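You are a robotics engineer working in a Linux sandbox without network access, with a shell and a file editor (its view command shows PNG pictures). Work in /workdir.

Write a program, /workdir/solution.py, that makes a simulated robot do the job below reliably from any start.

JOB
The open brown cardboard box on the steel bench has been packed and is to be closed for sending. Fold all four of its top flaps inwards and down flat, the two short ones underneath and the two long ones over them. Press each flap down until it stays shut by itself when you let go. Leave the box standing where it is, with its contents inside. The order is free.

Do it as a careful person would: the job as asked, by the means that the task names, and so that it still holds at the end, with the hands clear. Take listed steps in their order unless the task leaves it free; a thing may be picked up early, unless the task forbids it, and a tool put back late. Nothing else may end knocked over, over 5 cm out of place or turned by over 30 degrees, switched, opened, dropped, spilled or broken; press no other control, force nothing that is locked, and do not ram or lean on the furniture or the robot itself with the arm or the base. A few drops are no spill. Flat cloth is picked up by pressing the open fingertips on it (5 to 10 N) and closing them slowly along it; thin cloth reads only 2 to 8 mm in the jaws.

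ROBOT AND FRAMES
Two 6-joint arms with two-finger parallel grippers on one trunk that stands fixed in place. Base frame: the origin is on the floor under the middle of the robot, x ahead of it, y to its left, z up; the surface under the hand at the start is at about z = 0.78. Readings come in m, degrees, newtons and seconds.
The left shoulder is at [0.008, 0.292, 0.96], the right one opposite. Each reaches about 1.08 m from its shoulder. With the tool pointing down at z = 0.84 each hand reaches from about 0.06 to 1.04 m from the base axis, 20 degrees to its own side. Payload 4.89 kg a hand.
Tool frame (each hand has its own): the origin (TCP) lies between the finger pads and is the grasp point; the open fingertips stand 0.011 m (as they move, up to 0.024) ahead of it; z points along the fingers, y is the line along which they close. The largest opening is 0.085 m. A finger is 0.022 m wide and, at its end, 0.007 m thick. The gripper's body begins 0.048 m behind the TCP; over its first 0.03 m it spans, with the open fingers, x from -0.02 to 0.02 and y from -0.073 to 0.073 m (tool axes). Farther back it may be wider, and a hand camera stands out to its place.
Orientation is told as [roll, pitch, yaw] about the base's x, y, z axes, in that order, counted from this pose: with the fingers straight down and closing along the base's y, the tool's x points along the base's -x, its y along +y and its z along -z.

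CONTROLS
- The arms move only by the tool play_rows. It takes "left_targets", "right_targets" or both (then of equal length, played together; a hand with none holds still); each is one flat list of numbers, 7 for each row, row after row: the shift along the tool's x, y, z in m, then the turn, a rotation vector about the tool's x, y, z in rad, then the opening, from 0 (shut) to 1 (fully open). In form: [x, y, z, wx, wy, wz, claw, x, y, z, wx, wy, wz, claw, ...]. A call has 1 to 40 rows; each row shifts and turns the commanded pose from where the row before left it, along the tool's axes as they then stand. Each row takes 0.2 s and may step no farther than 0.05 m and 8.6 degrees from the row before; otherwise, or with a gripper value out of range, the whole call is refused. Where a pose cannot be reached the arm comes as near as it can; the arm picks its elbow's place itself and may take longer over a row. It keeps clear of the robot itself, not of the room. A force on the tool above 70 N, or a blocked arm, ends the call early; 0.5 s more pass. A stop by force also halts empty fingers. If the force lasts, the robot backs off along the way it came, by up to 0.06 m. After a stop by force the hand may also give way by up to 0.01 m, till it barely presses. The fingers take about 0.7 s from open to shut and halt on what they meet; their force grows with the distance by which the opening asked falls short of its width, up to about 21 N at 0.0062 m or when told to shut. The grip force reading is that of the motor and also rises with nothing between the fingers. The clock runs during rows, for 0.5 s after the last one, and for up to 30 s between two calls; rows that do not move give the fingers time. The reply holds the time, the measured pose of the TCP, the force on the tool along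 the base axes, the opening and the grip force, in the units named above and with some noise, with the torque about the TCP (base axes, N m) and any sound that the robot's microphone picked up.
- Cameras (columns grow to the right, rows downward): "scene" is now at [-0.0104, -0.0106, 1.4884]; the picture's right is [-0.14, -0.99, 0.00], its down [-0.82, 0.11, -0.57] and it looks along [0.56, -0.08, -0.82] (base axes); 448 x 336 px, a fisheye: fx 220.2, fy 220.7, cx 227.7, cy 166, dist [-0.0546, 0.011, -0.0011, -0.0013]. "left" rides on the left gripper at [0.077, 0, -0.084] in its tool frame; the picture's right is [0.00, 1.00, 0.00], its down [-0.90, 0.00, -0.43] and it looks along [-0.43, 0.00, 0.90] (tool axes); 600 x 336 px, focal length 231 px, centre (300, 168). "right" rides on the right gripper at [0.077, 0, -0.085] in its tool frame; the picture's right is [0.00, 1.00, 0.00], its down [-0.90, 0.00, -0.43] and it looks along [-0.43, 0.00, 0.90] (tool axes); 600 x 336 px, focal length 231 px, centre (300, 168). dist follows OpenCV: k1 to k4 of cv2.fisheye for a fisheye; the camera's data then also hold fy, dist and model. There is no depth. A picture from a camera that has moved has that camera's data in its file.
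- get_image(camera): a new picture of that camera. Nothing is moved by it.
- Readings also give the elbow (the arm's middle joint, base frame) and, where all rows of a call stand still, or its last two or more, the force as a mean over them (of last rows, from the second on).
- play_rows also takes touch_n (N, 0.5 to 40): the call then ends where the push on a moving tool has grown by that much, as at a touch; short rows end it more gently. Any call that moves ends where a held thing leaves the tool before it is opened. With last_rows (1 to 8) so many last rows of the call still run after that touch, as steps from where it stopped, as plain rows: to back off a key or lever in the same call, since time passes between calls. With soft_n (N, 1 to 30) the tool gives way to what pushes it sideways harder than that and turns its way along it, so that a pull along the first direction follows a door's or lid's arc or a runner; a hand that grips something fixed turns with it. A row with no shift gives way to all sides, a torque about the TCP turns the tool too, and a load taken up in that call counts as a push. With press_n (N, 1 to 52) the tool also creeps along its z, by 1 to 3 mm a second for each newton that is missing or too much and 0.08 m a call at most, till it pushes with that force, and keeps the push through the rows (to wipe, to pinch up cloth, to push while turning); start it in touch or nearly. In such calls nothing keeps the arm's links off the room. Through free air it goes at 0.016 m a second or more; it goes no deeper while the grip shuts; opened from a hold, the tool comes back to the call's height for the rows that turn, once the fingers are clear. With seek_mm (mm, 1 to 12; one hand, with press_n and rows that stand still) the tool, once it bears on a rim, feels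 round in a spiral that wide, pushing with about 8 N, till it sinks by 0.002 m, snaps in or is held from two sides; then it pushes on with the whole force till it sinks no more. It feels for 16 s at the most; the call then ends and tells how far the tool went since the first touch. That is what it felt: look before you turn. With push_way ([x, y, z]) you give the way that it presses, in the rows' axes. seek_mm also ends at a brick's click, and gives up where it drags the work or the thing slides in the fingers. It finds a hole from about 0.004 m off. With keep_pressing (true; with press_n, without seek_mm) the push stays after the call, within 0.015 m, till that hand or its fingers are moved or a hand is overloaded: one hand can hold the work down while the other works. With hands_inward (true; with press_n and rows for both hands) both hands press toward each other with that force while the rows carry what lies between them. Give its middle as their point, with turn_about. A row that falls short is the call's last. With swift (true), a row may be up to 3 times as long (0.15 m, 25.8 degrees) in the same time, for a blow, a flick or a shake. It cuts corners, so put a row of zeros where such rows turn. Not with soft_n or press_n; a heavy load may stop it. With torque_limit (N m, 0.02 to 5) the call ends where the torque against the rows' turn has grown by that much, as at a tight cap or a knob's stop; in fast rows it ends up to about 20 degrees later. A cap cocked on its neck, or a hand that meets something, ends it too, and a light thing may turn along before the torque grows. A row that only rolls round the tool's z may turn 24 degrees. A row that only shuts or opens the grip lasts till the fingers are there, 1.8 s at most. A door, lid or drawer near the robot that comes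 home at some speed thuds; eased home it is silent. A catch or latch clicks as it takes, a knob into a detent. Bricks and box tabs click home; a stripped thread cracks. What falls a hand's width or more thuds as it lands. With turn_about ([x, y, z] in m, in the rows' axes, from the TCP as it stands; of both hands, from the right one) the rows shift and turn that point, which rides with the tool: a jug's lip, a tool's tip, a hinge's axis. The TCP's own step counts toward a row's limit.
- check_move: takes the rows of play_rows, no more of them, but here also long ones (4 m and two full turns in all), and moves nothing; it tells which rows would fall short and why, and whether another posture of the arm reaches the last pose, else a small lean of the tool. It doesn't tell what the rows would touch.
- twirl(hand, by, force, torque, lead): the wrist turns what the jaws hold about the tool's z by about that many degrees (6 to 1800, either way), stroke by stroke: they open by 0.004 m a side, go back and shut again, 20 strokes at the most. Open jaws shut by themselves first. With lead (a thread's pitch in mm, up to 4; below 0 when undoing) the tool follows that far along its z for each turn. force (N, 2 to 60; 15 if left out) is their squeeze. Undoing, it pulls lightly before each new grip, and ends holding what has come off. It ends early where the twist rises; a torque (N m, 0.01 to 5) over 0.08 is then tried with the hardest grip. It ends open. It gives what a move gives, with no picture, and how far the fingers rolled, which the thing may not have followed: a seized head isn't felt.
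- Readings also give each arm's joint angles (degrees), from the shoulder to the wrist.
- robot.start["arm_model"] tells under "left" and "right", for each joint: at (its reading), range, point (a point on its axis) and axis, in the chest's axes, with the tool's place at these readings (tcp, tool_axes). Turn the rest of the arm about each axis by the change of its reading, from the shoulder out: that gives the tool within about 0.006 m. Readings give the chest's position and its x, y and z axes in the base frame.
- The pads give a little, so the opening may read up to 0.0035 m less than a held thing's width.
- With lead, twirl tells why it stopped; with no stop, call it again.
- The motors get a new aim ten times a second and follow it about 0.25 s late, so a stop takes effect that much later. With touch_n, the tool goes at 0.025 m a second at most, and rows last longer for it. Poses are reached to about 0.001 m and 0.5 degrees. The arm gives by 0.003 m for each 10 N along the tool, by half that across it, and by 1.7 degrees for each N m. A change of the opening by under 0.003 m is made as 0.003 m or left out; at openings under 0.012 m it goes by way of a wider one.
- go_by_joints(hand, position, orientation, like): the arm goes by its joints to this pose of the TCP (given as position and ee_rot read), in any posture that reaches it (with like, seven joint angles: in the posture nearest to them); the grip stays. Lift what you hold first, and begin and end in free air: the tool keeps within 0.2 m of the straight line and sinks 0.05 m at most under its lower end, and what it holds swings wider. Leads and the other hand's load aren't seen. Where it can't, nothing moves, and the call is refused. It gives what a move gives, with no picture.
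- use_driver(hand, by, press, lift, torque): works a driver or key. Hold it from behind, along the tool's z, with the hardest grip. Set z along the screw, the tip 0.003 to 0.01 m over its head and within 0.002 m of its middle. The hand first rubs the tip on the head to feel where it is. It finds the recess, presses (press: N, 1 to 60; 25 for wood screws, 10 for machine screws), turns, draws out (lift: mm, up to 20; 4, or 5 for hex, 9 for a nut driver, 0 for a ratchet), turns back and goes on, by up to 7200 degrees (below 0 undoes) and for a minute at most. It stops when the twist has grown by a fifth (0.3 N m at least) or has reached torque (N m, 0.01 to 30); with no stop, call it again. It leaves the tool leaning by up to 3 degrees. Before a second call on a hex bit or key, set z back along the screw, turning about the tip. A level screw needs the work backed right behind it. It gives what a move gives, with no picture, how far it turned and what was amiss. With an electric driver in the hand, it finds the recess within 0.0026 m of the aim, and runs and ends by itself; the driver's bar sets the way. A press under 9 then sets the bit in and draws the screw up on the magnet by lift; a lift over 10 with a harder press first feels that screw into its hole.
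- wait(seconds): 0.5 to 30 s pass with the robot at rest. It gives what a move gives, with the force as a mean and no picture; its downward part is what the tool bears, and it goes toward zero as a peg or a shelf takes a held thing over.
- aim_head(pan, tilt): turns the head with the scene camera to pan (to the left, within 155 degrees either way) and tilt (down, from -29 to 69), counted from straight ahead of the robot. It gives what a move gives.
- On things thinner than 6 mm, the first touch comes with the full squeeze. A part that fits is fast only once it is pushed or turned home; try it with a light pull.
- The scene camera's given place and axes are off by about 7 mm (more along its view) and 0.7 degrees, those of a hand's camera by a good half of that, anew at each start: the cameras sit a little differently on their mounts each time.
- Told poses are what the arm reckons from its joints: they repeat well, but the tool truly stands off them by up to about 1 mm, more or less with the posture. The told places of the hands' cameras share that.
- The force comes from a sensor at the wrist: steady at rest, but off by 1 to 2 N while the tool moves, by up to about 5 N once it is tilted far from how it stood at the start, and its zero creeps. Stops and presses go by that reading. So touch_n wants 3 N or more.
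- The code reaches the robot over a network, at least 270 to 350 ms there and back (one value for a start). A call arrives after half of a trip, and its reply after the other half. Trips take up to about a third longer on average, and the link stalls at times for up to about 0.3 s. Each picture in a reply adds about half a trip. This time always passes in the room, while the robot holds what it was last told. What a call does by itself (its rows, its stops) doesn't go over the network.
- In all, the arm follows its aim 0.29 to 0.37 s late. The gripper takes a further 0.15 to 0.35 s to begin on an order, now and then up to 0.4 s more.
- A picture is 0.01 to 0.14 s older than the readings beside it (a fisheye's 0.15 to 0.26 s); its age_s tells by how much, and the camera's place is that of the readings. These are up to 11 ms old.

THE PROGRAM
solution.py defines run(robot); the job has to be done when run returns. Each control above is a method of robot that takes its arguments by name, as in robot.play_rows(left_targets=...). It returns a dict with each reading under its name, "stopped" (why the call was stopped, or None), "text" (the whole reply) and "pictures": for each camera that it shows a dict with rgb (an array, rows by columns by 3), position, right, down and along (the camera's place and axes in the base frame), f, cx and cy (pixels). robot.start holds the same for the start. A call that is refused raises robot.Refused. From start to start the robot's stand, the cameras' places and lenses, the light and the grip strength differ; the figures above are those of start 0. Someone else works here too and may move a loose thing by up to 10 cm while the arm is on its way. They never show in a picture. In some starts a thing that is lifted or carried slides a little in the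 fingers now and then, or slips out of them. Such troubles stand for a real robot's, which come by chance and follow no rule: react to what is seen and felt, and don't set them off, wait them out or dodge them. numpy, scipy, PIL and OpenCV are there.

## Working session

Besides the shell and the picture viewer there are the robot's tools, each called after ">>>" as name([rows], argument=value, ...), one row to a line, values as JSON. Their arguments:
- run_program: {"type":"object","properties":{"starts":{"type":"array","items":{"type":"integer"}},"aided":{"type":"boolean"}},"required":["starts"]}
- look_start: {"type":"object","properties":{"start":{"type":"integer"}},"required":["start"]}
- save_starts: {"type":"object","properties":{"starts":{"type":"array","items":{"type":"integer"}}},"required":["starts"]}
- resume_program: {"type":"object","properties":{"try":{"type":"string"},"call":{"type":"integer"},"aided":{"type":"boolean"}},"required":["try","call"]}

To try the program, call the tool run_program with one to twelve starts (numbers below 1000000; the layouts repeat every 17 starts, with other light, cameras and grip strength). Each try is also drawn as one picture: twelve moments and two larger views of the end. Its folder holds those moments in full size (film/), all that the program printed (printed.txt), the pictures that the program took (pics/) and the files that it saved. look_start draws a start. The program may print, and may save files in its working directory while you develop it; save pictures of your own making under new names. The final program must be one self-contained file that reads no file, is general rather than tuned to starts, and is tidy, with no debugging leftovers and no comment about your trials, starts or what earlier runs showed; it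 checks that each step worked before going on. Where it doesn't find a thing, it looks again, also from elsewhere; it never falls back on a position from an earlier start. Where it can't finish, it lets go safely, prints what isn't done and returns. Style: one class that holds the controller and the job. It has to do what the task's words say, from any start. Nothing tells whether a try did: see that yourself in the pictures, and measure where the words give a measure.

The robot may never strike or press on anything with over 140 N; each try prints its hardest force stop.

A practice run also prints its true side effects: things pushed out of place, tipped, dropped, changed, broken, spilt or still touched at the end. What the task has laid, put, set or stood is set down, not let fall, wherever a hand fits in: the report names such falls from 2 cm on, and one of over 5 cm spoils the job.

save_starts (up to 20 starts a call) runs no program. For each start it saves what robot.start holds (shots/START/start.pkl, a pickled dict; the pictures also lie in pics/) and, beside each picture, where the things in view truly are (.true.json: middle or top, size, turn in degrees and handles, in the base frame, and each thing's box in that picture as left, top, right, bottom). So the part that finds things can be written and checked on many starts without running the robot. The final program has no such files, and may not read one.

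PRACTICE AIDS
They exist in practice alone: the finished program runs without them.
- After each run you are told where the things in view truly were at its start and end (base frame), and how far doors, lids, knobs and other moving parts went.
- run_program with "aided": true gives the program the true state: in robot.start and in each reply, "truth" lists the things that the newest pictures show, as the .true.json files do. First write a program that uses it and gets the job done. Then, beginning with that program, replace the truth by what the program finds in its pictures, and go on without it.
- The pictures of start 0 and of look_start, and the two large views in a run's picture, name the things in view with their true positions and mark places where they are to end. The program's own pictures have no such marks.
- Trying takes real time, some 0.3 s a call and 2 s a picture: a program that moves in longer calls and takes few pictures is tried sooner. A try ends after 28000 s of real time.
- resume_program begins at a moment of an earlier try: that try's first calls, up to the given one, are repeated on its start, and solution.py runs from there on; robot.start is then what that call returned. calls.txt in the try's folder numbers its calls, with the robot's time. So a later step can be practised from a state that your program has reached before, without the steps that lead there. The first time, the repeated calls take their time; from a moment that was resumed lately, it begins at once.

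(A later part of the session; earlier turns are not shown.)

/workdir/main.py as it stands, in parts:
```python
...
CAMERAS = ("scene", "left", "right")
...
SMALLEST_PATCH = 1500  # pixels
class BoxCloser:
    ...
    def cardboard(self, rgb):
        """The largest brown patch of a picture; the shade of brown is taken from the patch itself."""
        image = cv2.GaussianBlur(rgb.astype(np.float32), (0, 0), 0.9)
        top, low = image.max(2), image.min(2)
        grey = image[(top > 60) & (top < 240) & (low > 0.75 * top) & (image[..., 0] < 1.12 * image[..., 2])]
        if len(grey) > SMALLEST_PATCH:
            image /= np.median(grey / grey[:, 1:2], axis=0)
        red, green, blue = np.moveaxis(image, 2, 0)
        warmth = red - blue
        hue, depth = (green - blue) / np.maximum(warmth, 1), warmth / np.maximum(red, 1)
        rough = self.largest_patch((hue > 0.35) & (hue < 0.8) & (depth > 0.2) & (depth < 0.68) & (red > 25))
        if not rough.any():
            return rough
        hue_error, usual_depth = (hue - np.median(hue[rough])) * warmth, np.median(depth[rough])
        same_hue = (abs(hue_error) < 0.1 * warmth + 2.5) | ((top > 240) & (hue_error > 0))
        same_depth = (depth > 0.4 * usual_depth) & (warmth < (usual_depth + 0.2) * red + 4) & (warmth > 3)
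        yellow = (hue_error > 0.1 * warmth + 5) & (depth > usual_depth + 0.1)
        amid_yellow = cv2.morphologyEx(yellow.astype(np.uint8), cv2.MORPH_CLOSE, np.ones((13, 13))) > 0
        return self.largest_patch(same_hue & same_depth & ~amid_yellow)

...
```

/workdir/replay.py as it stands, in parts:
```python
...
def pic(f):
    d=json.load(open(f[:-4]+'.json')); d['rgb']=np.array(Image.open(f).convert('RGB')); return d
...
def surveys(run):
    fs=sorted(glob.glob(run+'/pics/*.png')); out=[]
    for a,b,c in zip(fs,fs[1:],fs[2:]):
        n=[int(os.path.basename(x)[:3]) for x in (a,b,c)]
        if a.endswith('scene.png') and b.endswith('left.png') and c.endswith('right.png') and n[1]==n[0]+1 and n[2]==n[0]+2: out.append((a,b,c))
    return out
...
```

View /workdir/dbg.png

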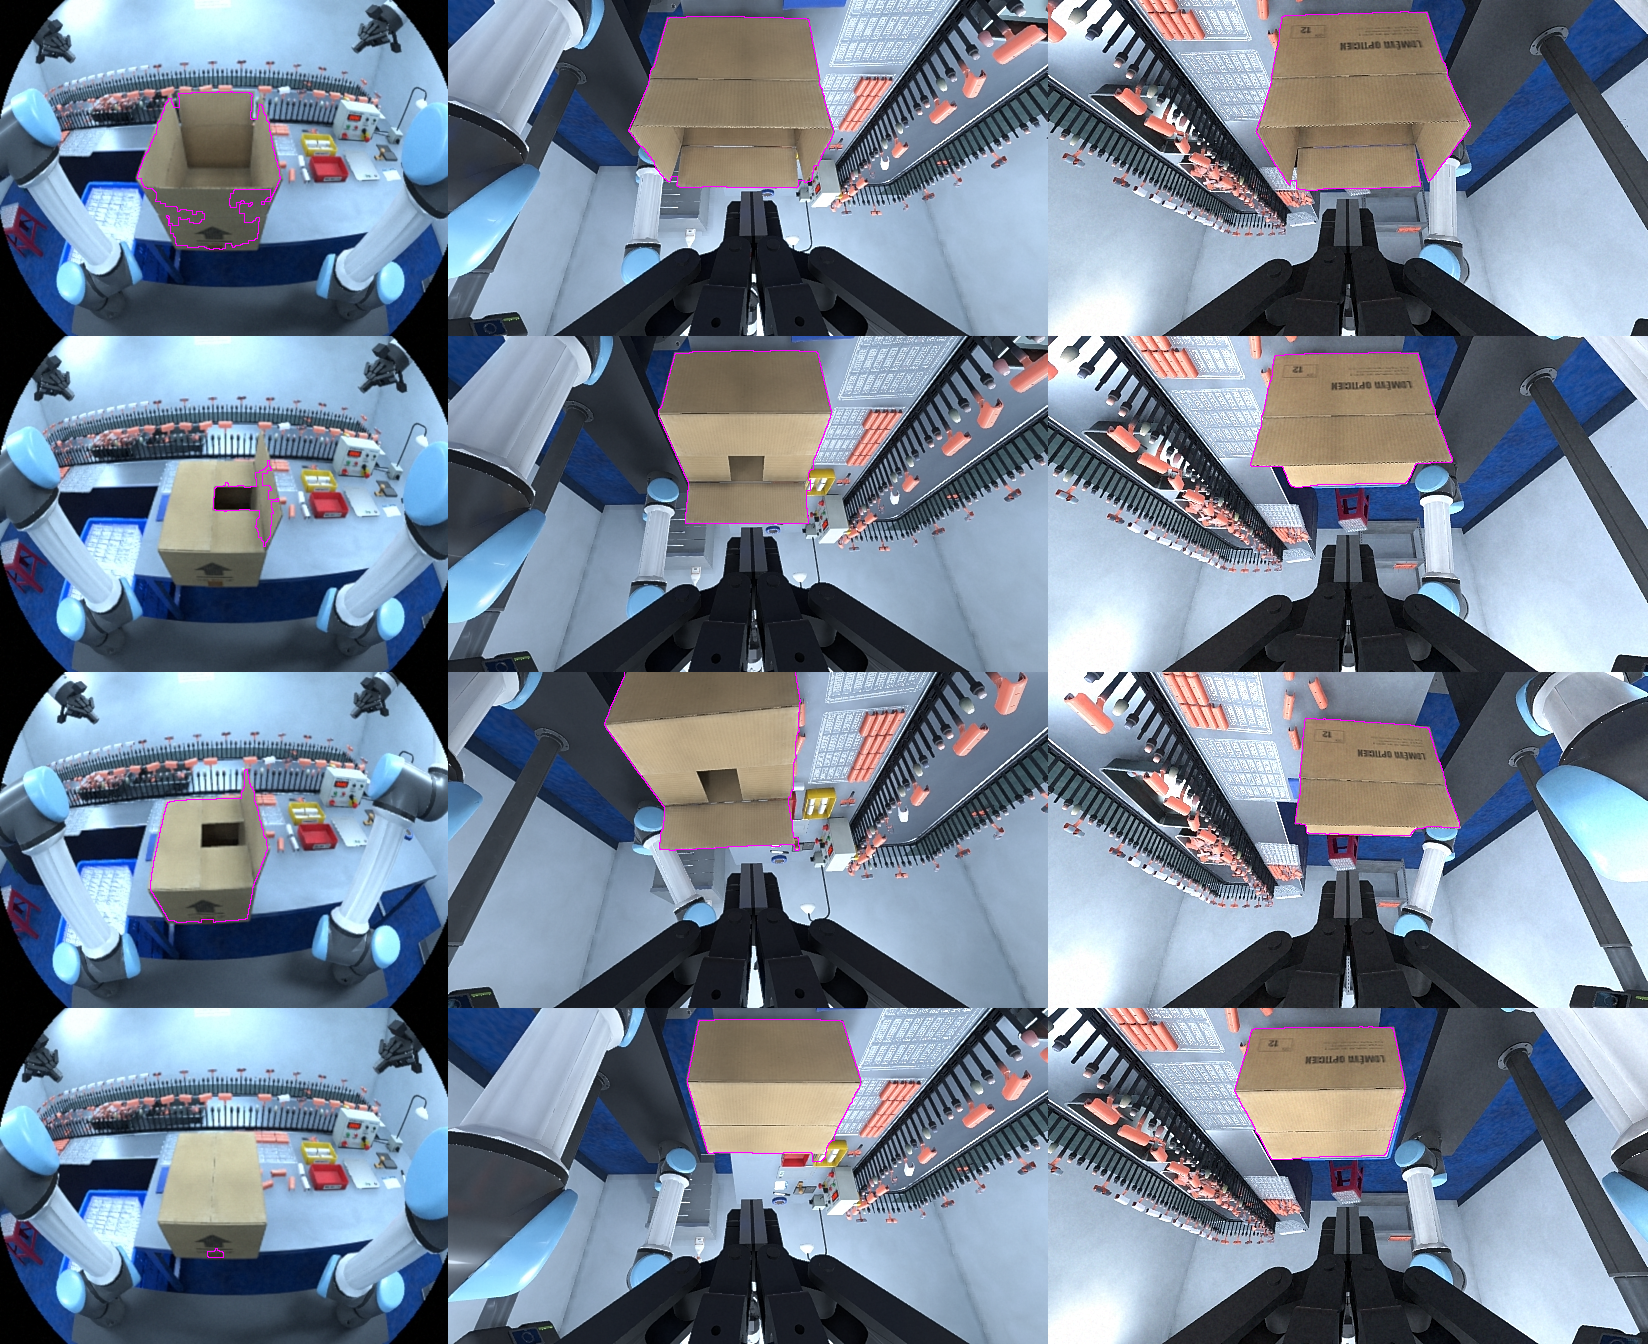

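```bash
cd /workdir && export OMP_NUM_THREADS=1 OPENBLAS_NUM_THREADS=1; cat > cnum.py <<'E'
from replay import *
def stats(rgb,box):
    image=cv2.GaussianBlur(rgb.astype(np.float32),(0,0),0.9)
    top,low=image.max(2),image.min(2)
    sel=(top>60)&(top<240)&(low>0.75*top)&(image[...,0]<1.12*image[...,2]); g=image[sel]
    wb=np.median(g/g[:,1:2],axis=0)
    sel2=(top>60)&(top<240)&(low>0.5*top); g2=image[sel2]; wb2=np.median(g2/g2[:,1:2],axis=0)
    c=np.median(image[box].reshape(-1,3),0); o=[]
    for w in (wb,wb2):
        r,gg,b=c/w; o+=[round(float((gg-b)/(r-b)),2),round(float((r-b)/r),2)]
    return sel.sum(),wb,sel2.sum(),wb2,c.round(),o
for run in sorted(glob.glob('runs/01[67]_*')):
    f=surveys(run)[4 if '456790' not in run else -1][0]
    print(run[5:],*stats(pic(f)['rgb'],(slice(150,190),slice(200,250))))
E
python3 cnum.py
```

```text
016_start410001 69988 [0.959 1.    1.053] 94354 [0.962 1.    1.051] [166. 136. 100.] [0.53, 0.45, 0.53, 0.45]
016_start410002 74523 [0.932 1.    1.07 ] 102088 [0.934 1.    1.067] [178. 150. 112.] [0.53, 0.45, 0.53, 0.45]
016_start410003 72651 [0.927 1.    1.101] 98006 [0.929 1.    1.099] [174. 148. 115.] [0.53, 0.45, 0.53, 0.44]
016_start410004 68646 [0.911 1.    1.064] 91183 [0.912 1.    1.063] [176. 152. 112.] [0.53, 0.45, 0.53, 0.45]
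016_start410005 66991 [0.873 1.    1.059] 91287 [0.874 1.    1.058] [150. 135.  98.] [0.54, 0.46, 0.54, 0.46]
016_start410006 69325 [0.9   1.    1.093] 94300 [0.903 1.    1.091] [191. 168. 129.] [0.53, 0.44, 0.53, 0.44]
016_start410007 73362 [0.965 1.    0.995] 96271 [0.969 1.    0.994] [238. 198. 140.] [0.54, 0.43, 0.55, 0.43]
016_start410008 68731 [0.921 1.    1.07 ] 90431 [0.922 1.    1.069] [145. 124.  92.] [0.54, 0.45, 0.54, 0.45]
016_start410009 62515 [0.957 1.    1.097] 84819 [0.964 1.    1.095] [200. 165. 128.] [0.53, 0.44, 0.54, 0.44]
016_start410010 67480 [0.918 1.    1.121] 94729 [0.92  1.    1.119] [189. 163. 127.] [0.53, 0.45, 0.54, 0.45]
016_start410011 56727 [0.896 1.    1.134] 97486 [0.889 1.    1.142] [168. 150. 122.] [0.53, 0.42, 0.53, 0.43]
016_start410012 65822 [0.913 1.    1.133] 92626 [0.914 1.    1.131] [170. 147. 116.] [0.53, 0.45, 0.53, 0.45]
017_start123457 65060 [0.94  1.    1.071] 82165 [0.949 1.    1.068] [230. 196. 148.] [0.54, 0.43, 0.55, 0.43]
017_start200003 64696 [0.901 1.    1.131] 92665 [0.901 1.    1.13 ] [155. 135. 106.] [0.53, 0.45, 0.53, 0.45]
017_start314159 64649 [0.944 1.    1.036] 86520 [0.948 1.    1.034] [210. 176. 128.] [0.53, 0.45, 0.53, 0.44]
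017_start456790 9300 [0.971 1.    1.095] 80289 [0.805 1.    1.189] [194. 192. 164.] [0.84, 0.25, 0.52, 0.42]
017_start5113 67799 [0.952 1.    1.086] 91076 [0.963 1.    1.083] [219. 184. 142.] [0.54, 0.43, 0.55, 0.42]
017_start555551 63390 [0.917 1.    1.031] 87523 [0.92  1.    1.029] [194. 168. 122.] [0.54, 0.44, 0.54, 0.44]
017_start612345 71297 [0.949 1.    1.101] 96601 [0.951 1.    1.099] [191. 159. 124.] [0.53, 0.44, 0.53, 0.44]
017_start700019 69836 [0.909 1.    1.052] 97033 [0.911 1.    1.049] [182. 159. 117.] [0.54, 0.45, 0.54, 0.44]
017_start77231 69074 [0.918 1.    1.086] 91177 [0.919 1.    1.085] [166. 142. 107.] [0.53, 0.45, 0.53, 0.45]
017_start820031 70020 [0.945 1.    1.076] 94022 [0.948 1.    1.074] [203. 170. 128.] [0.53, 0.45, 0.54, 0.44]
017_start905117 65038 [1.014 1.    0.986] 94335 [1.019 1.    0.983] [197. 154. 105.] [0.54, 0.45, 0.54, 0.45]
017_start999331 73009 [0.96 1.   1.02] 98817 [0.963 1.    1.018] [180. 148. 104.] [0.54, 0.45, 0.54, 0.45]
```

>>> save_starts(starts=[600001,600002,600003,600004,600005,600006,600007,600008,600009,600010,600011,600012,600013,600014,600015,600016,600017,600018,600019,600020])

```text
shots/600001: start.pkl, pics/000_scene.true.json, pics/000_right.true.json, pics/000_left.true.json
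shots/600002: start.pkl, pics/000_scene.true.json, pics/000_right.true.json, pics/000_left.true.json
shots/600003: start.pkl, pics/000_scene.true.json, pics/000_right.true.json, pics/000_left.true.json
shots/600004: start.pkl, pics/000_scene.true.json, pics/000_right.true.json, pics/000_left.true.json
shots/600005: start.pkl, pics/000_scene.true.json, pics/000_right.true.json, pics/000_left.true.json
shots/600006: start.pkl, pics/000_scene.true.json, pics/000_right.true.json, pics/000_left.true.json
shots/600007: start.pkl, pics/000_scene.true.json, pics/000_right.true.json, pics/000_left.true.json
shots/600008: start.pkl, pics/000_scene.true.json, pics/000_right.true.json, pics/000_left.true.json
shots/600009: start.pkl, pics/000_scene.true.json, pics/000_right.true.json, pics/000_left.true.json
shots/600010: start.pkl, pics/000_scene.true.json, pics/000_right.true.json, pics/000_left.true.json
shots/600011: start.pkl, pics/000_scene.true.json, pics/000_right.true.json, pics/000_left.true.json
shots/600012: start.pkl, pics/000_scene.true.json, pics/000_right.true.json, pics/000_left.true.json
shots/600013: start.pkl, pics/000_scene.true.json, pics/000_right.true.json, pics/000_left.true.json
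shots/600014: start.pkl, pics/000_scene.true.json, pics/000_right.true.json, pics/000_left.true.json
shots/600015: start.pkl, pics/000_scene.true.json, pics/000_right.true.json, pics/000_left.true.json
shots/600016: start.pkl, pics/000_scene.true.json, pics/000_right.true.json, pics/000_left.true.json
shots/600017: start.pkl, pics/000_scene.true.json, pics/000_right.true.json, pics/000_left.true.json
shots/600018: start.pkl, pics/000_scene.true.json, pics/000_right.true.json, pics/000_left.true.json
shots/600019: start.pkl, pics/000_scene.true.json, pics/000_right.true.json, pics/000_left.true.json
shots/600020: start.pkl, pics/000_scene.true.json, pics/000_right.true.json, pics/000_left.true.json
```

```bash
cd /workdir && python3 - <<'E'
s=open('main.py').read()
old=s[s.index('        top, low = image.max(2), image.min(2)\n'):s.index('        red, green, blue = np.moveaxis')]
new='''        top = image.max(2)
        for greyness in (0.4, 0.8):  # the colour cast is read off the whole room, then off its greys
            grey = image[(top > 40) & (top < 240) & (image.min(2) > greyness * image.max(2))]
            if len(grey) > SMALLEST_PATCH:
                image /= np.median(grey / grey[:, 1:2], axis=0)
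'''
s=s.replace(old,new)
open('main.py','w').write(s)
E
sed -n '/def cardboard/,/def make_view/p' main.py
```

```text
    def cardboard(self, rgb):
        """The largest brown patch of a picture; the shade of brown is taken from the patch itself."""
        image = cv2.GaussianBlur(rgb.astype(np.float32), (0, 0), 0.9)
        top = image.max(2)
        for greyness in (0.4, 0.8):  # the colour cast is read off the whole room, then off its greys
            grey = image[(top > 40) & (top < 240) & (image.min(2) > greyness * image.max(2))]
            if len(grey) > SMALLEST_PATCH:
                image /= np.median(grey / grey[:, 1:2], axis=0)
        red, green, blue = np.moveaxis(image, 2, 0)
        warmth = red - blue
        hue, depth = (green - blue) / np.maximum(warmth, 1), warmth / np.maximum(red, 1)
        rough = self.largest_patch((hue > 0.35) & (hue < 0.8) & (depth > 0.2) & (depth < 0.68) & (red > 25))
        if not rough.any():
            return rough
        hue_error, usual_depth = (hue - np.median(hue[rough])) * warmth, np.median(depth[rough])
        same_hue = (abs(hue_error) < 0.1 * warmth + 2.5) | ((top > 240) & (hue_error > 0))
        same_depth = (depth > 0.4 * usual_depth) & (warmth < (usual_depth + 0.2) * red + 4) & (warmth > 3)
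        yellow = (hue_error > 0.1 * warmth + 5) & (depth > usual_depth + 0.1)
        amid_yellow = cv2.morphologyEx(yellow.astype(np.uint8), cv2.MORPH_CLOSE, np.ones((13, 13))) > 0
        return self.largest_patch(same_hue & same_depth & ~amid_yellow)

    def make_view(self, camera, picture):
```

>>> save_starts(starts=[600021,600022,600023,600024,600025,600026,600027,600028,600029,600030,600031,600032,600033,600034,600035,600036,600037,600038,600039,600040])

```text
shots/600021: start.pkl, pics/000_scene.true.json, pics/000_right.true.json, pics/000_left.true.json
shots/600022: start.pkl, pics/000_scene.true.json, pics/000_right.true.json, pics/000_left.true.json
shots/600023: start.pkl, pics/000_scene.true.json, pics/000_right.true.json, pics/000_left.true.json
shots/600024: start.pkl, pics/000_scene.true.json, pics/000_right.true.json, pics/000_left.true.json
shots/600025: start.pkl, pics/000_scene.true.json, pics/000_right.true.json, pics/000_left.true.json
shots/600026: start.pkl, pics/000_scene.true.json, pics/000_right.true.json, pics/000_left.true.json
shots/600027: start.pkl, pics/000_scene.true.json, pics/000_right.true.json, pics/000_left.true.json
shots/600028: start.pkl, pics/000_scene.true.json, pics/000_right.true.json, pics/000_left.true.json
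shots/600029: start.pkl, pics/000_scene.true.json, pics/000_right.true.json, pics/000_left.true.json
shots/600030: start.pkl, pics/000_scene.true.json, pics/000_right.true.json, pics/000_left.true.json
shots/600031: start.pkl, pics/000_scene.true.json, pics/000_right.true.json, pics/000_left.true.json
shots/600032: start.pkl, pics/000_scene.true.json, pics/000_right.true.json, pics/000_left.true.json
shots/600033: start.pkl, pics/000_scene.true.json, pics/000_right.true.json, pics/000_left.true.json
shots/600034: start.pkl, pics/000_scene.true.json, pics/000_right.true.json, pics/000_left.true.json
shots/600035: start.pkl, pics/000_scene.true.json, pics/000_right.true.json, pics/000_left.true.json
shots/600036: start.pkl, pics/000_scene.true.json, pics/000_right.true.json, pics/000_left.true.json
shots/600037: start.pkl, pics/000_scene.true.json, pics/000_right.true.json, pics/000_left.true.json
shots/600038: start.pkl, pics/000_scene.true.json, pics/000_right.true.json, pics/000_left.true.json
shots/600039: start.pkl, pics/000_scene.true.json, pics/000_right.true.json, pics/000_left.true.json
shots/600040: start.pkl, pics/000_scene.true.json, pics/000_right.true.json, pics/000_left.true.json
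```

>>> save_starts(starts=[600041,600042,600043,600044,600045,600046,600047,600048,600049,600050,600051,600052,600053,600054,600055,600056,600057,600058,600059,600060])

```text
shots/600041: start.pkl, pics/000_scene.true.json, pics/000_right.true.json, pics/000_left.true.json
shots/600042: start.pkl, pics/000_scene.true.json, pics/000_right.true.json, pics/000_left.true.json
shots/600043: start.pkl, pics/000_scene.true.json, pics/000_right.true.json, pics/000_left.true.json
shots/600044: start.pkl, pics/000_scene.true.json, pics/000_right.true.json, pics/000_left.true.json
shots/600045: start.pkl, pics/000_scene.true.json, pics/000_right.true.json, pics/000_left.true.json
shots/600046: start.pkl, pics/000_scene.true.json, pics/000_right.true.json, pics/000_left.true.json
shots/600047: start.pkl, pics/000_scene.true.json, pics/000_right.true.json, pics/000_left.true.json
shots/600048: start.pkl, pics/000_scene.true.json, pics/000_right.true.json, pics/000_left.true.json
shots/600049: start.pkl, pics/000_scene.true.json, pics/000_right.true.json, pics/000_left.true.json
shots/600050: start.pkl, pics/000_scene.true.json, pics/000_right.true.json, pics/000_left.true.json
shots/600051: start.pkl, pics/000_scene.true.json, pics/000_right.true.json, pics/000_left.true.json
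shots/600052: start.pkl, pics/000_scene.true.json, pics/000_right.true.json, pics/000_left.true.json
shots/600053: start.pkl, pics/000_scene.true.json, pics/000_right.true.json, pics/000_left.true.json
shots/600054: start.pkl, pics/000_scene.true.json, pics/000_right.true.json, pics/000_left.true.json
shots/600055: start.pkl, pics/000_scene.true.json, pics/000_right.true.json, pics/000_left.true.json
shots/600056: start.pkl, pics/000_scene.true.json, pics/000_right.true.json, pics/000_left.true.json
shots/600057: start.pkl, pics/000_scene.true.json, pics/000_right.true.json, pics/000_left.true.json
shots/600058: start.pkl, pics/000_scene.true.json, pics/000_right.true.json, pics/000_left.true.json
shots/600059: start.pkl, pics/000_scene.true.json, pics/000_right.true.json, pics/000_left.true.json
shots/600060: start.pkl, pics/000_scene.true.json, pics/000_right.true.json, pics/000_left.true.json
```

>>> save_starts(starts=[600061,600062,600063,600064,600065,600066,600067,600068,600069,600070,600071,600072,600073,600074,600075,600076,600077,600078,600079,600080])

```text
shots/600061: start.pkl, pics/000_scene.true.json, pics/000_right.true.json, pics/000_left.true.json
shots/600062: start.pkl, pics/000_scene.true.json, pics/000_right.true.json, pics/000_left.true.json
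shots/600063: start.pkl, pics/000_scene.true.json, pics/000_right.true.json, pics/000_left.true.json
shots/600064: start.pkl, pics/000_scene.true.json, pics/000_right.true.json, pics/000_left.true.json
shots/600065: start.pkl, pics/000_scene.true.json, pics/000_right.true.json, pics/000_left.true.json
shots/600066: start.pkl, pics/000_scene.true.json, pics/000_right.true.json, pics/000_left.true.json
shots/600067: start.pkl, pics/000_scene.true.json, pics/000_right.true.json, pics/000_left.true.json
shots/600068: start.pkl, pics/000_scene.true.json, pics/000_right.true.json, pics/000_left.true.json
shots/600069: start.pkl, pics/000_scene.true.json, pics/000_right.true.json, pics/000_left.true.json
shots/600070: start.pkl, pics/000_scene.true.json, pics/000_right.true.json, pics/000_left.true.json
shots/600071: start.pkl, pics/000_scene.true.json, pics/000_right.true.json, pics/000_left.true.json
shots/600072: start.pkl, pics/000_scene.true.json, pics/000_right.true.json, pics/000_left.true.json
shots/600073: start.pkl, pics/000_scene.true.json, pics/000_right.true.json, pics/000_left.true.json
shots/600074: start.pkl, pics/000_scene.true.json, pics/000_right.true.json, pics/000_left.true.json
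shots/600075: start.pkl, pics/000_scene.true.json, pics/000_right.true.json, pics/000_left.true.json
shots/600076: start.pkl, pics/000_scene.true.json, pics/000_right.true.json, pics/000_left.true.json
shots/600077: start.pkl, pics/000_scene.true.json, pics/000_right.true.json, pics/000_left.true.json
shots/600078: start.pkl, pics/000_scene.true.json, pics/000_right.true.json, pics/000_left.true.json
shots/600079: start.pkl, pics/000_scene.true.json, pics/000_right.true.json, pics/000_left.true.json
shots/600080: start.pkl, pics/000_scene.true.json, pics/000_right.true.json, pics/000_left.true.json
```

>>> save_starts(starts=[600081,600082,600083,600084,600085,600086,600087,600088,600089,600090,600091,600092,600093,600094,600095,600096,600097,600098,600099,600100])

```text
shots/600081: start.pkl, pics/000_scene.true.json, pics/000_right.true.json, pics/000_left.true.json
shots/600082: start.pkl, pics/000_scene.true.json, pics/000_right.true.json, pics/000_left.true.json
shots/600083: start.pkl, pics/000_scene.true.json, pics/000_right.true.json, pics/000_left.true.json
shots/600084: start.pkl, pics/000_scene.true.json, pics/000_right.true.json, pics/000_left.true.json
shots/600085: start.pkl, pics/000_scene.true.json, pics/000_right.true.json, pics/000_left.true.json
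shots/600086: start.pkl, pics/000_scene.true.json, pics/000_right.true.json, pics/000_left.true.json
shots/600087: start.pkl, pics/000_scene.true.json, pics/000_right.true.json, pics/000_left.true.json
shots/600088: start.pkl, pics/000_scene.true.json, pics/000_right.true.json, pics/000_left.true.json
shots/600089: start.pkl, pics/000_scene.true.json, pics/000_right.true.json, pics/000_left.true.json
shots/600090: start.pkl, pics/000_scene.true.json, pics/000_right.true.json, pics/000_left.true.json
shots/600091: start.pkl, pics/000_scene.true.json, pics/000_right.true.json, pics/000_left.true.json
shots/600092: start.pkl, pics/000_scene.true.json, pics/000_right.true.json, pics/000_left.true.json
shots/600093: start.pkl, pics/000_scene.true.json, pics/000_right.true.json, pics/000_left.true.json
shots/600094: start.pkl, pics/000_scene.true.json, pics/000_right.true.json, pics/000_left.true.json
shots/600095: start.pkl, pics/000_scene.true.json, pics/000_right.true.json, pics/000_left.true.json
shots/600096: start.pkl, pics/000_scene.true.json, pics/000_right.true.json, pics/000_left.true.json
shots/600097: start.pkl, pics/000_scene.true.json, pics/000_right.true.json, pics/000_left.true.json
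shots/600098: start.pkl, pics/000_scene.true.json, pics/000_right.true.json, pics/000_left.true.json
shots/600099: start.pkl, pics/000_scene.true.json, pics/000_right.true.json, pics/000_left.true.json
shots/600100: start.pkl, pics/000_scene.true.json, pics/000_right.true.json, pics/000_left.true.json
```

>>> save_starts(starts=[600101,600102,600103,600104,600105,600106,600107,600108,600109,600110,600111,600112,600113,600114,600115,600116,600117,600118,600119,600120])

```text
shots/600101: start.pkl, pics/000_scene.true.json, pics/000_right.true.json, pics/000_left.true.json
shots/600102: start.pkl, pics/000_scene.true.json, pics/000_right.true.json, pics/000_left.true.json
shots/600103: start.pkl, pics/000_scene.true.json, pics/000_right.true.json, pics/000_left.true.json
shots/600104: start.pkl, pics/000_scene.true.json, pics/000_right.true.json, pics/000_left.true.json
shots/600105: start.pkl, pics/000_scene.true.json, pics/000_right.true.json, pics/000_left.true.json
shots/600106: start.pkl, pics/000_scene.true.json, pics/000_right.true.json, pics/000_left.true.json
shots/600107: start.pkl, pics/000_scene.true.json, pics/000_right.true.json, pics/000_left.true.json
shots/600108: start.pkl, pics/000_scene.true.json, pics/000_right.true.json, pics/000_left.true.json
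shots/600109: start.pkl, pics/000_scene.true.json, pics/000_right.true.json, pics/000_left.true.json
shots/600110: start.pkl, pics/000_scene.true.json, pics/000_right.true.json, pics/000_left.true.json
shots/600111: start.pkl, pics/000_scene.true.json, pics/000_right.true.json, pics/000_left.true.json
shots/600112: start.pkl, pics/000_scene.true.json, pics/000_right.true.json, pics/000_left.true.json
shots/600113: start.pkl, pics/000_scene.true.json, pics/000_right.true.json, pics/000_left.true.json
shots/600114: start.pkl, pics/000_scene.true.json, pics/000_right.true.json, pics/000_left.true.json
shots/600115: start.pkl, pics/000_scene.true.json, pics/000_right.true.json, pics/000_left.true.json
shots/600116: start.pkl, pics/000_scene.true.json, pics/000_right.true.json, pics/000_left.true.json
shots/600117: start.pkl, pics/000_scene.true.json, pics/000_right.true.json, pics/000_left.true.json
shots/600118: start.pkl, pics/000_scene.true.json, pics/000_right.true.json, pics/000_left.true.json
shots/600119: start.pkl, pics/000_scene.true.json, pics/000_right.true.json, pics/000_left.true.json
shots/600120: start.pkl, pics/000_scene.true.json, pics/000_right.true.json, pics/000_left.true.json
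```

```bash
cd /workdir && export OMP_NUM_THREADS=1 OPENBLAS_NUM_THREADS=1; cat > lights.py <<'E'
from replay import *
rows=[]
for d in sorted(glob.glob('shots/600*')):
    for cam in CAMERAS:
        rgb=np.array(Image.open(f'{d}/pics/000_{cam}.png').convert('RGB')).astype(np.float32)
        im=cv2.GaussianBlur(rgb,(0,0),0.9); top=im.max(2)
        # the cast from the bluer half of the low-saturation pixels, so that a box filling the picture doesn't count
        g=im[(top>40)&(top<240)&(im.min(2)>0.5*top)]; c=g/g[:,1:2]; c=c[c[:,0]/c[:,2]<1.3]; wb=np.median(c,0)
        lit=top>12
        rows.append((int(d[6:]),CAMERAS.index(cam),wb[0],wb[2],np.median(rgb[...,1][lit]),(top>250).mean(),np.median(abs(rgb-cv2.medianBlur(rgb,3))[lit].mean(1))))
R=np.array(rows)
for k,name in enumerate(CAMERAS):
    A=R[R[:,1]==k]
    for j,q in enumerate(('R/G','B/G','median','clipped','grain')):
        o=np.argsort(A[:,2+j]); f=lambda ix:' '.join(f'{int(A[i,0])-600000}:{A[i,2+j]:.2f}' for i in ix)
        print(name,q,'low',f(o[:3]),'| med %.2f'%np.median(A[:,2+j]),'| high',f(o[-3:]))
E
python3 lights.py
```

```text
scene R/G low 22:0.84 89:0.86 82:0.86 | med 0.93 | high 61:0.99 63:0.99 65:0.99
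scene B/G low 65:0.98 80:1.00 61:1.00 | med 1.07 | high 83:1.14 22:1.14 92:1.15
scene median low 102:56.00 77:67.00 29:68.00 | med 105.00 | high 60:142.00 109:147.00 23:151.00
scene clipped low 12:0.00 25:0.00 30:0.00 | med 0.01 | high 69:0.10 58:0.11 23:0.20
scene grain low 7:0.33 5:0.33 12:0.33 | med 0.67 | high 36:1.33 72:1.33 103:1.33
left R/G low 52:0.87 75:0.88 37:0.88 | med 0.95 | high 30:1.00 15:1.00 88:1.00
left B/G low 11:0.89 88:0.97 61:1.00 | med 1.06 | high 103:1.15 52:1.16 37:1.16
left median low 40:51.00 110:53.00 44:59.00 | med 81.00 | high 39:99.00 81:101.00 37:106.00
left clipped low 3:0.00 5:0.00 21:0.00 | med 0.01 | high 103:0.08 7:0.08 81:0.08
left grain low 2:0.33 10:0.33 26:0.33 | med 0.67 | high 78:1.33 117:1.33 77:1.67
right R/G low 100:0.86 45:0.86 82:0.87 | med 0.93 | high 103:1.00 88:1.00 71:1.01
right B/G low 24:0.98 88:1.00 29:1.00 | med 1.07 | high 45:1.16 58:1.17 100:1.17
right median low 44:67.00 110:67.00 116:69.00 | med 92.00 | high 94:118.00 28:120.00 34:128.00
right clipped low 1:0.00 2:0.00 13:0.00 | med 0.01 | high 97:0.05 34:0.14 28:0.16
right grain low 2:0.33 3:0.33 7:0.33 | med 0.67 | high 80:1.33 105:1.33 119:1.33
```

```bash
cd /workdir && md5sum main.py solution.py && diff main.py solution.py; wc -l main.py; ls; ls runs
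```

```text
0857892baafafec981de9f35eb88c35f  main.py
8d032732e3204ce0ff9597c6774171f3  solution.py
285,289c285,288
<         top = image.max(2)
<         for greyness in (0.4, 0.8):  # the colour cast is read off the whole room, then off its greys
<             grey = image[(top > 40) & (top < 240) & (image.min(2) > greyness * image.max(2))]
<             if len(grey) > SMALLEST_PATCH:
<                 image /= np.median(grey / grey[:, 1:2], axis=0)
---
>         top, low = image.max(2), image.min(2)
>         grey = image[(top > 60) & (top < 240) & (low > 0.75 * top) & (image[..., 0] < 1.12 * image[..., 2])]
>         if len(grey) > SMALLEST_PATCH:
>             image /= np.median(grey / grey[:, 1:2], axis=0)
502 main.py
cache_long.py
cmp2011.png
cnum.py
colour.py
curves.pkl
curves.py
dbg.png
dbg.py
dbg2.py
ends_a.png
exp1.py
exp2.py
exp3.py
harness.py
keys.py
lib_dev.py
lights.py
logsheet.py
main.py
margin.py
masktest.py
mstat.py
mview.py
o1.txt
o2.txt
otest.py
peak.py
percep.py
percep_shift.py
pics
ptest.py
r1.txt
r2.txt
ref.pkl
replay.py
runs
s1.txt
s2.txt
s_a.png
s_b.png
s_c.png
s_d.png
scen.py
sheet.py
shots
show_truth.py
solution.py
start0
stress.py
ttest.py
v1.png
002_start2
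003_start0
004_start2
005_start2
006_start0
006_start1
006_start10
006_start11
006_start12
006_start3
006_start4
006_start5
006_start6
006_start7
006_start8
006_start9
007_start12
007_start13
007_start14
008_start100
009_start101
009_start102
009_start103
009_start104
009_start105
009_start106
009_start107
009_start108
010_start12
011_start0
011_start2
011_start3
011_start4
012_start0
012_start2
012_start3
012_start4
012_start5
013_start6
013_start7
013_start8
014_start2001
014_start2002
014_start2003
014_start2004
014_start2005
014_start2006
014_start2007
014_start2008
014_start2009
014_start2010
014_start2011
014_start2012
015_start30001
015_start30002
015_start30003
015_start30004
015_start30005
015_start30006
015_start30007
015_start30008
015_start30009
015_start30010
015_start30011
015_start30012
016_start410001
016_start410002
016_start410003
016_start410004
016_start410005
016_start410006
016_start410007
016_start410008
016_start410009
016_start410010
016_start410011
016_start410012
017_start123457
017_start200003
017_start314159
017_start456790
017_start5113
017_start555551
017_start612345
017_start700019
017_start77231
017_start820031
017_start905117
017_start999331
```

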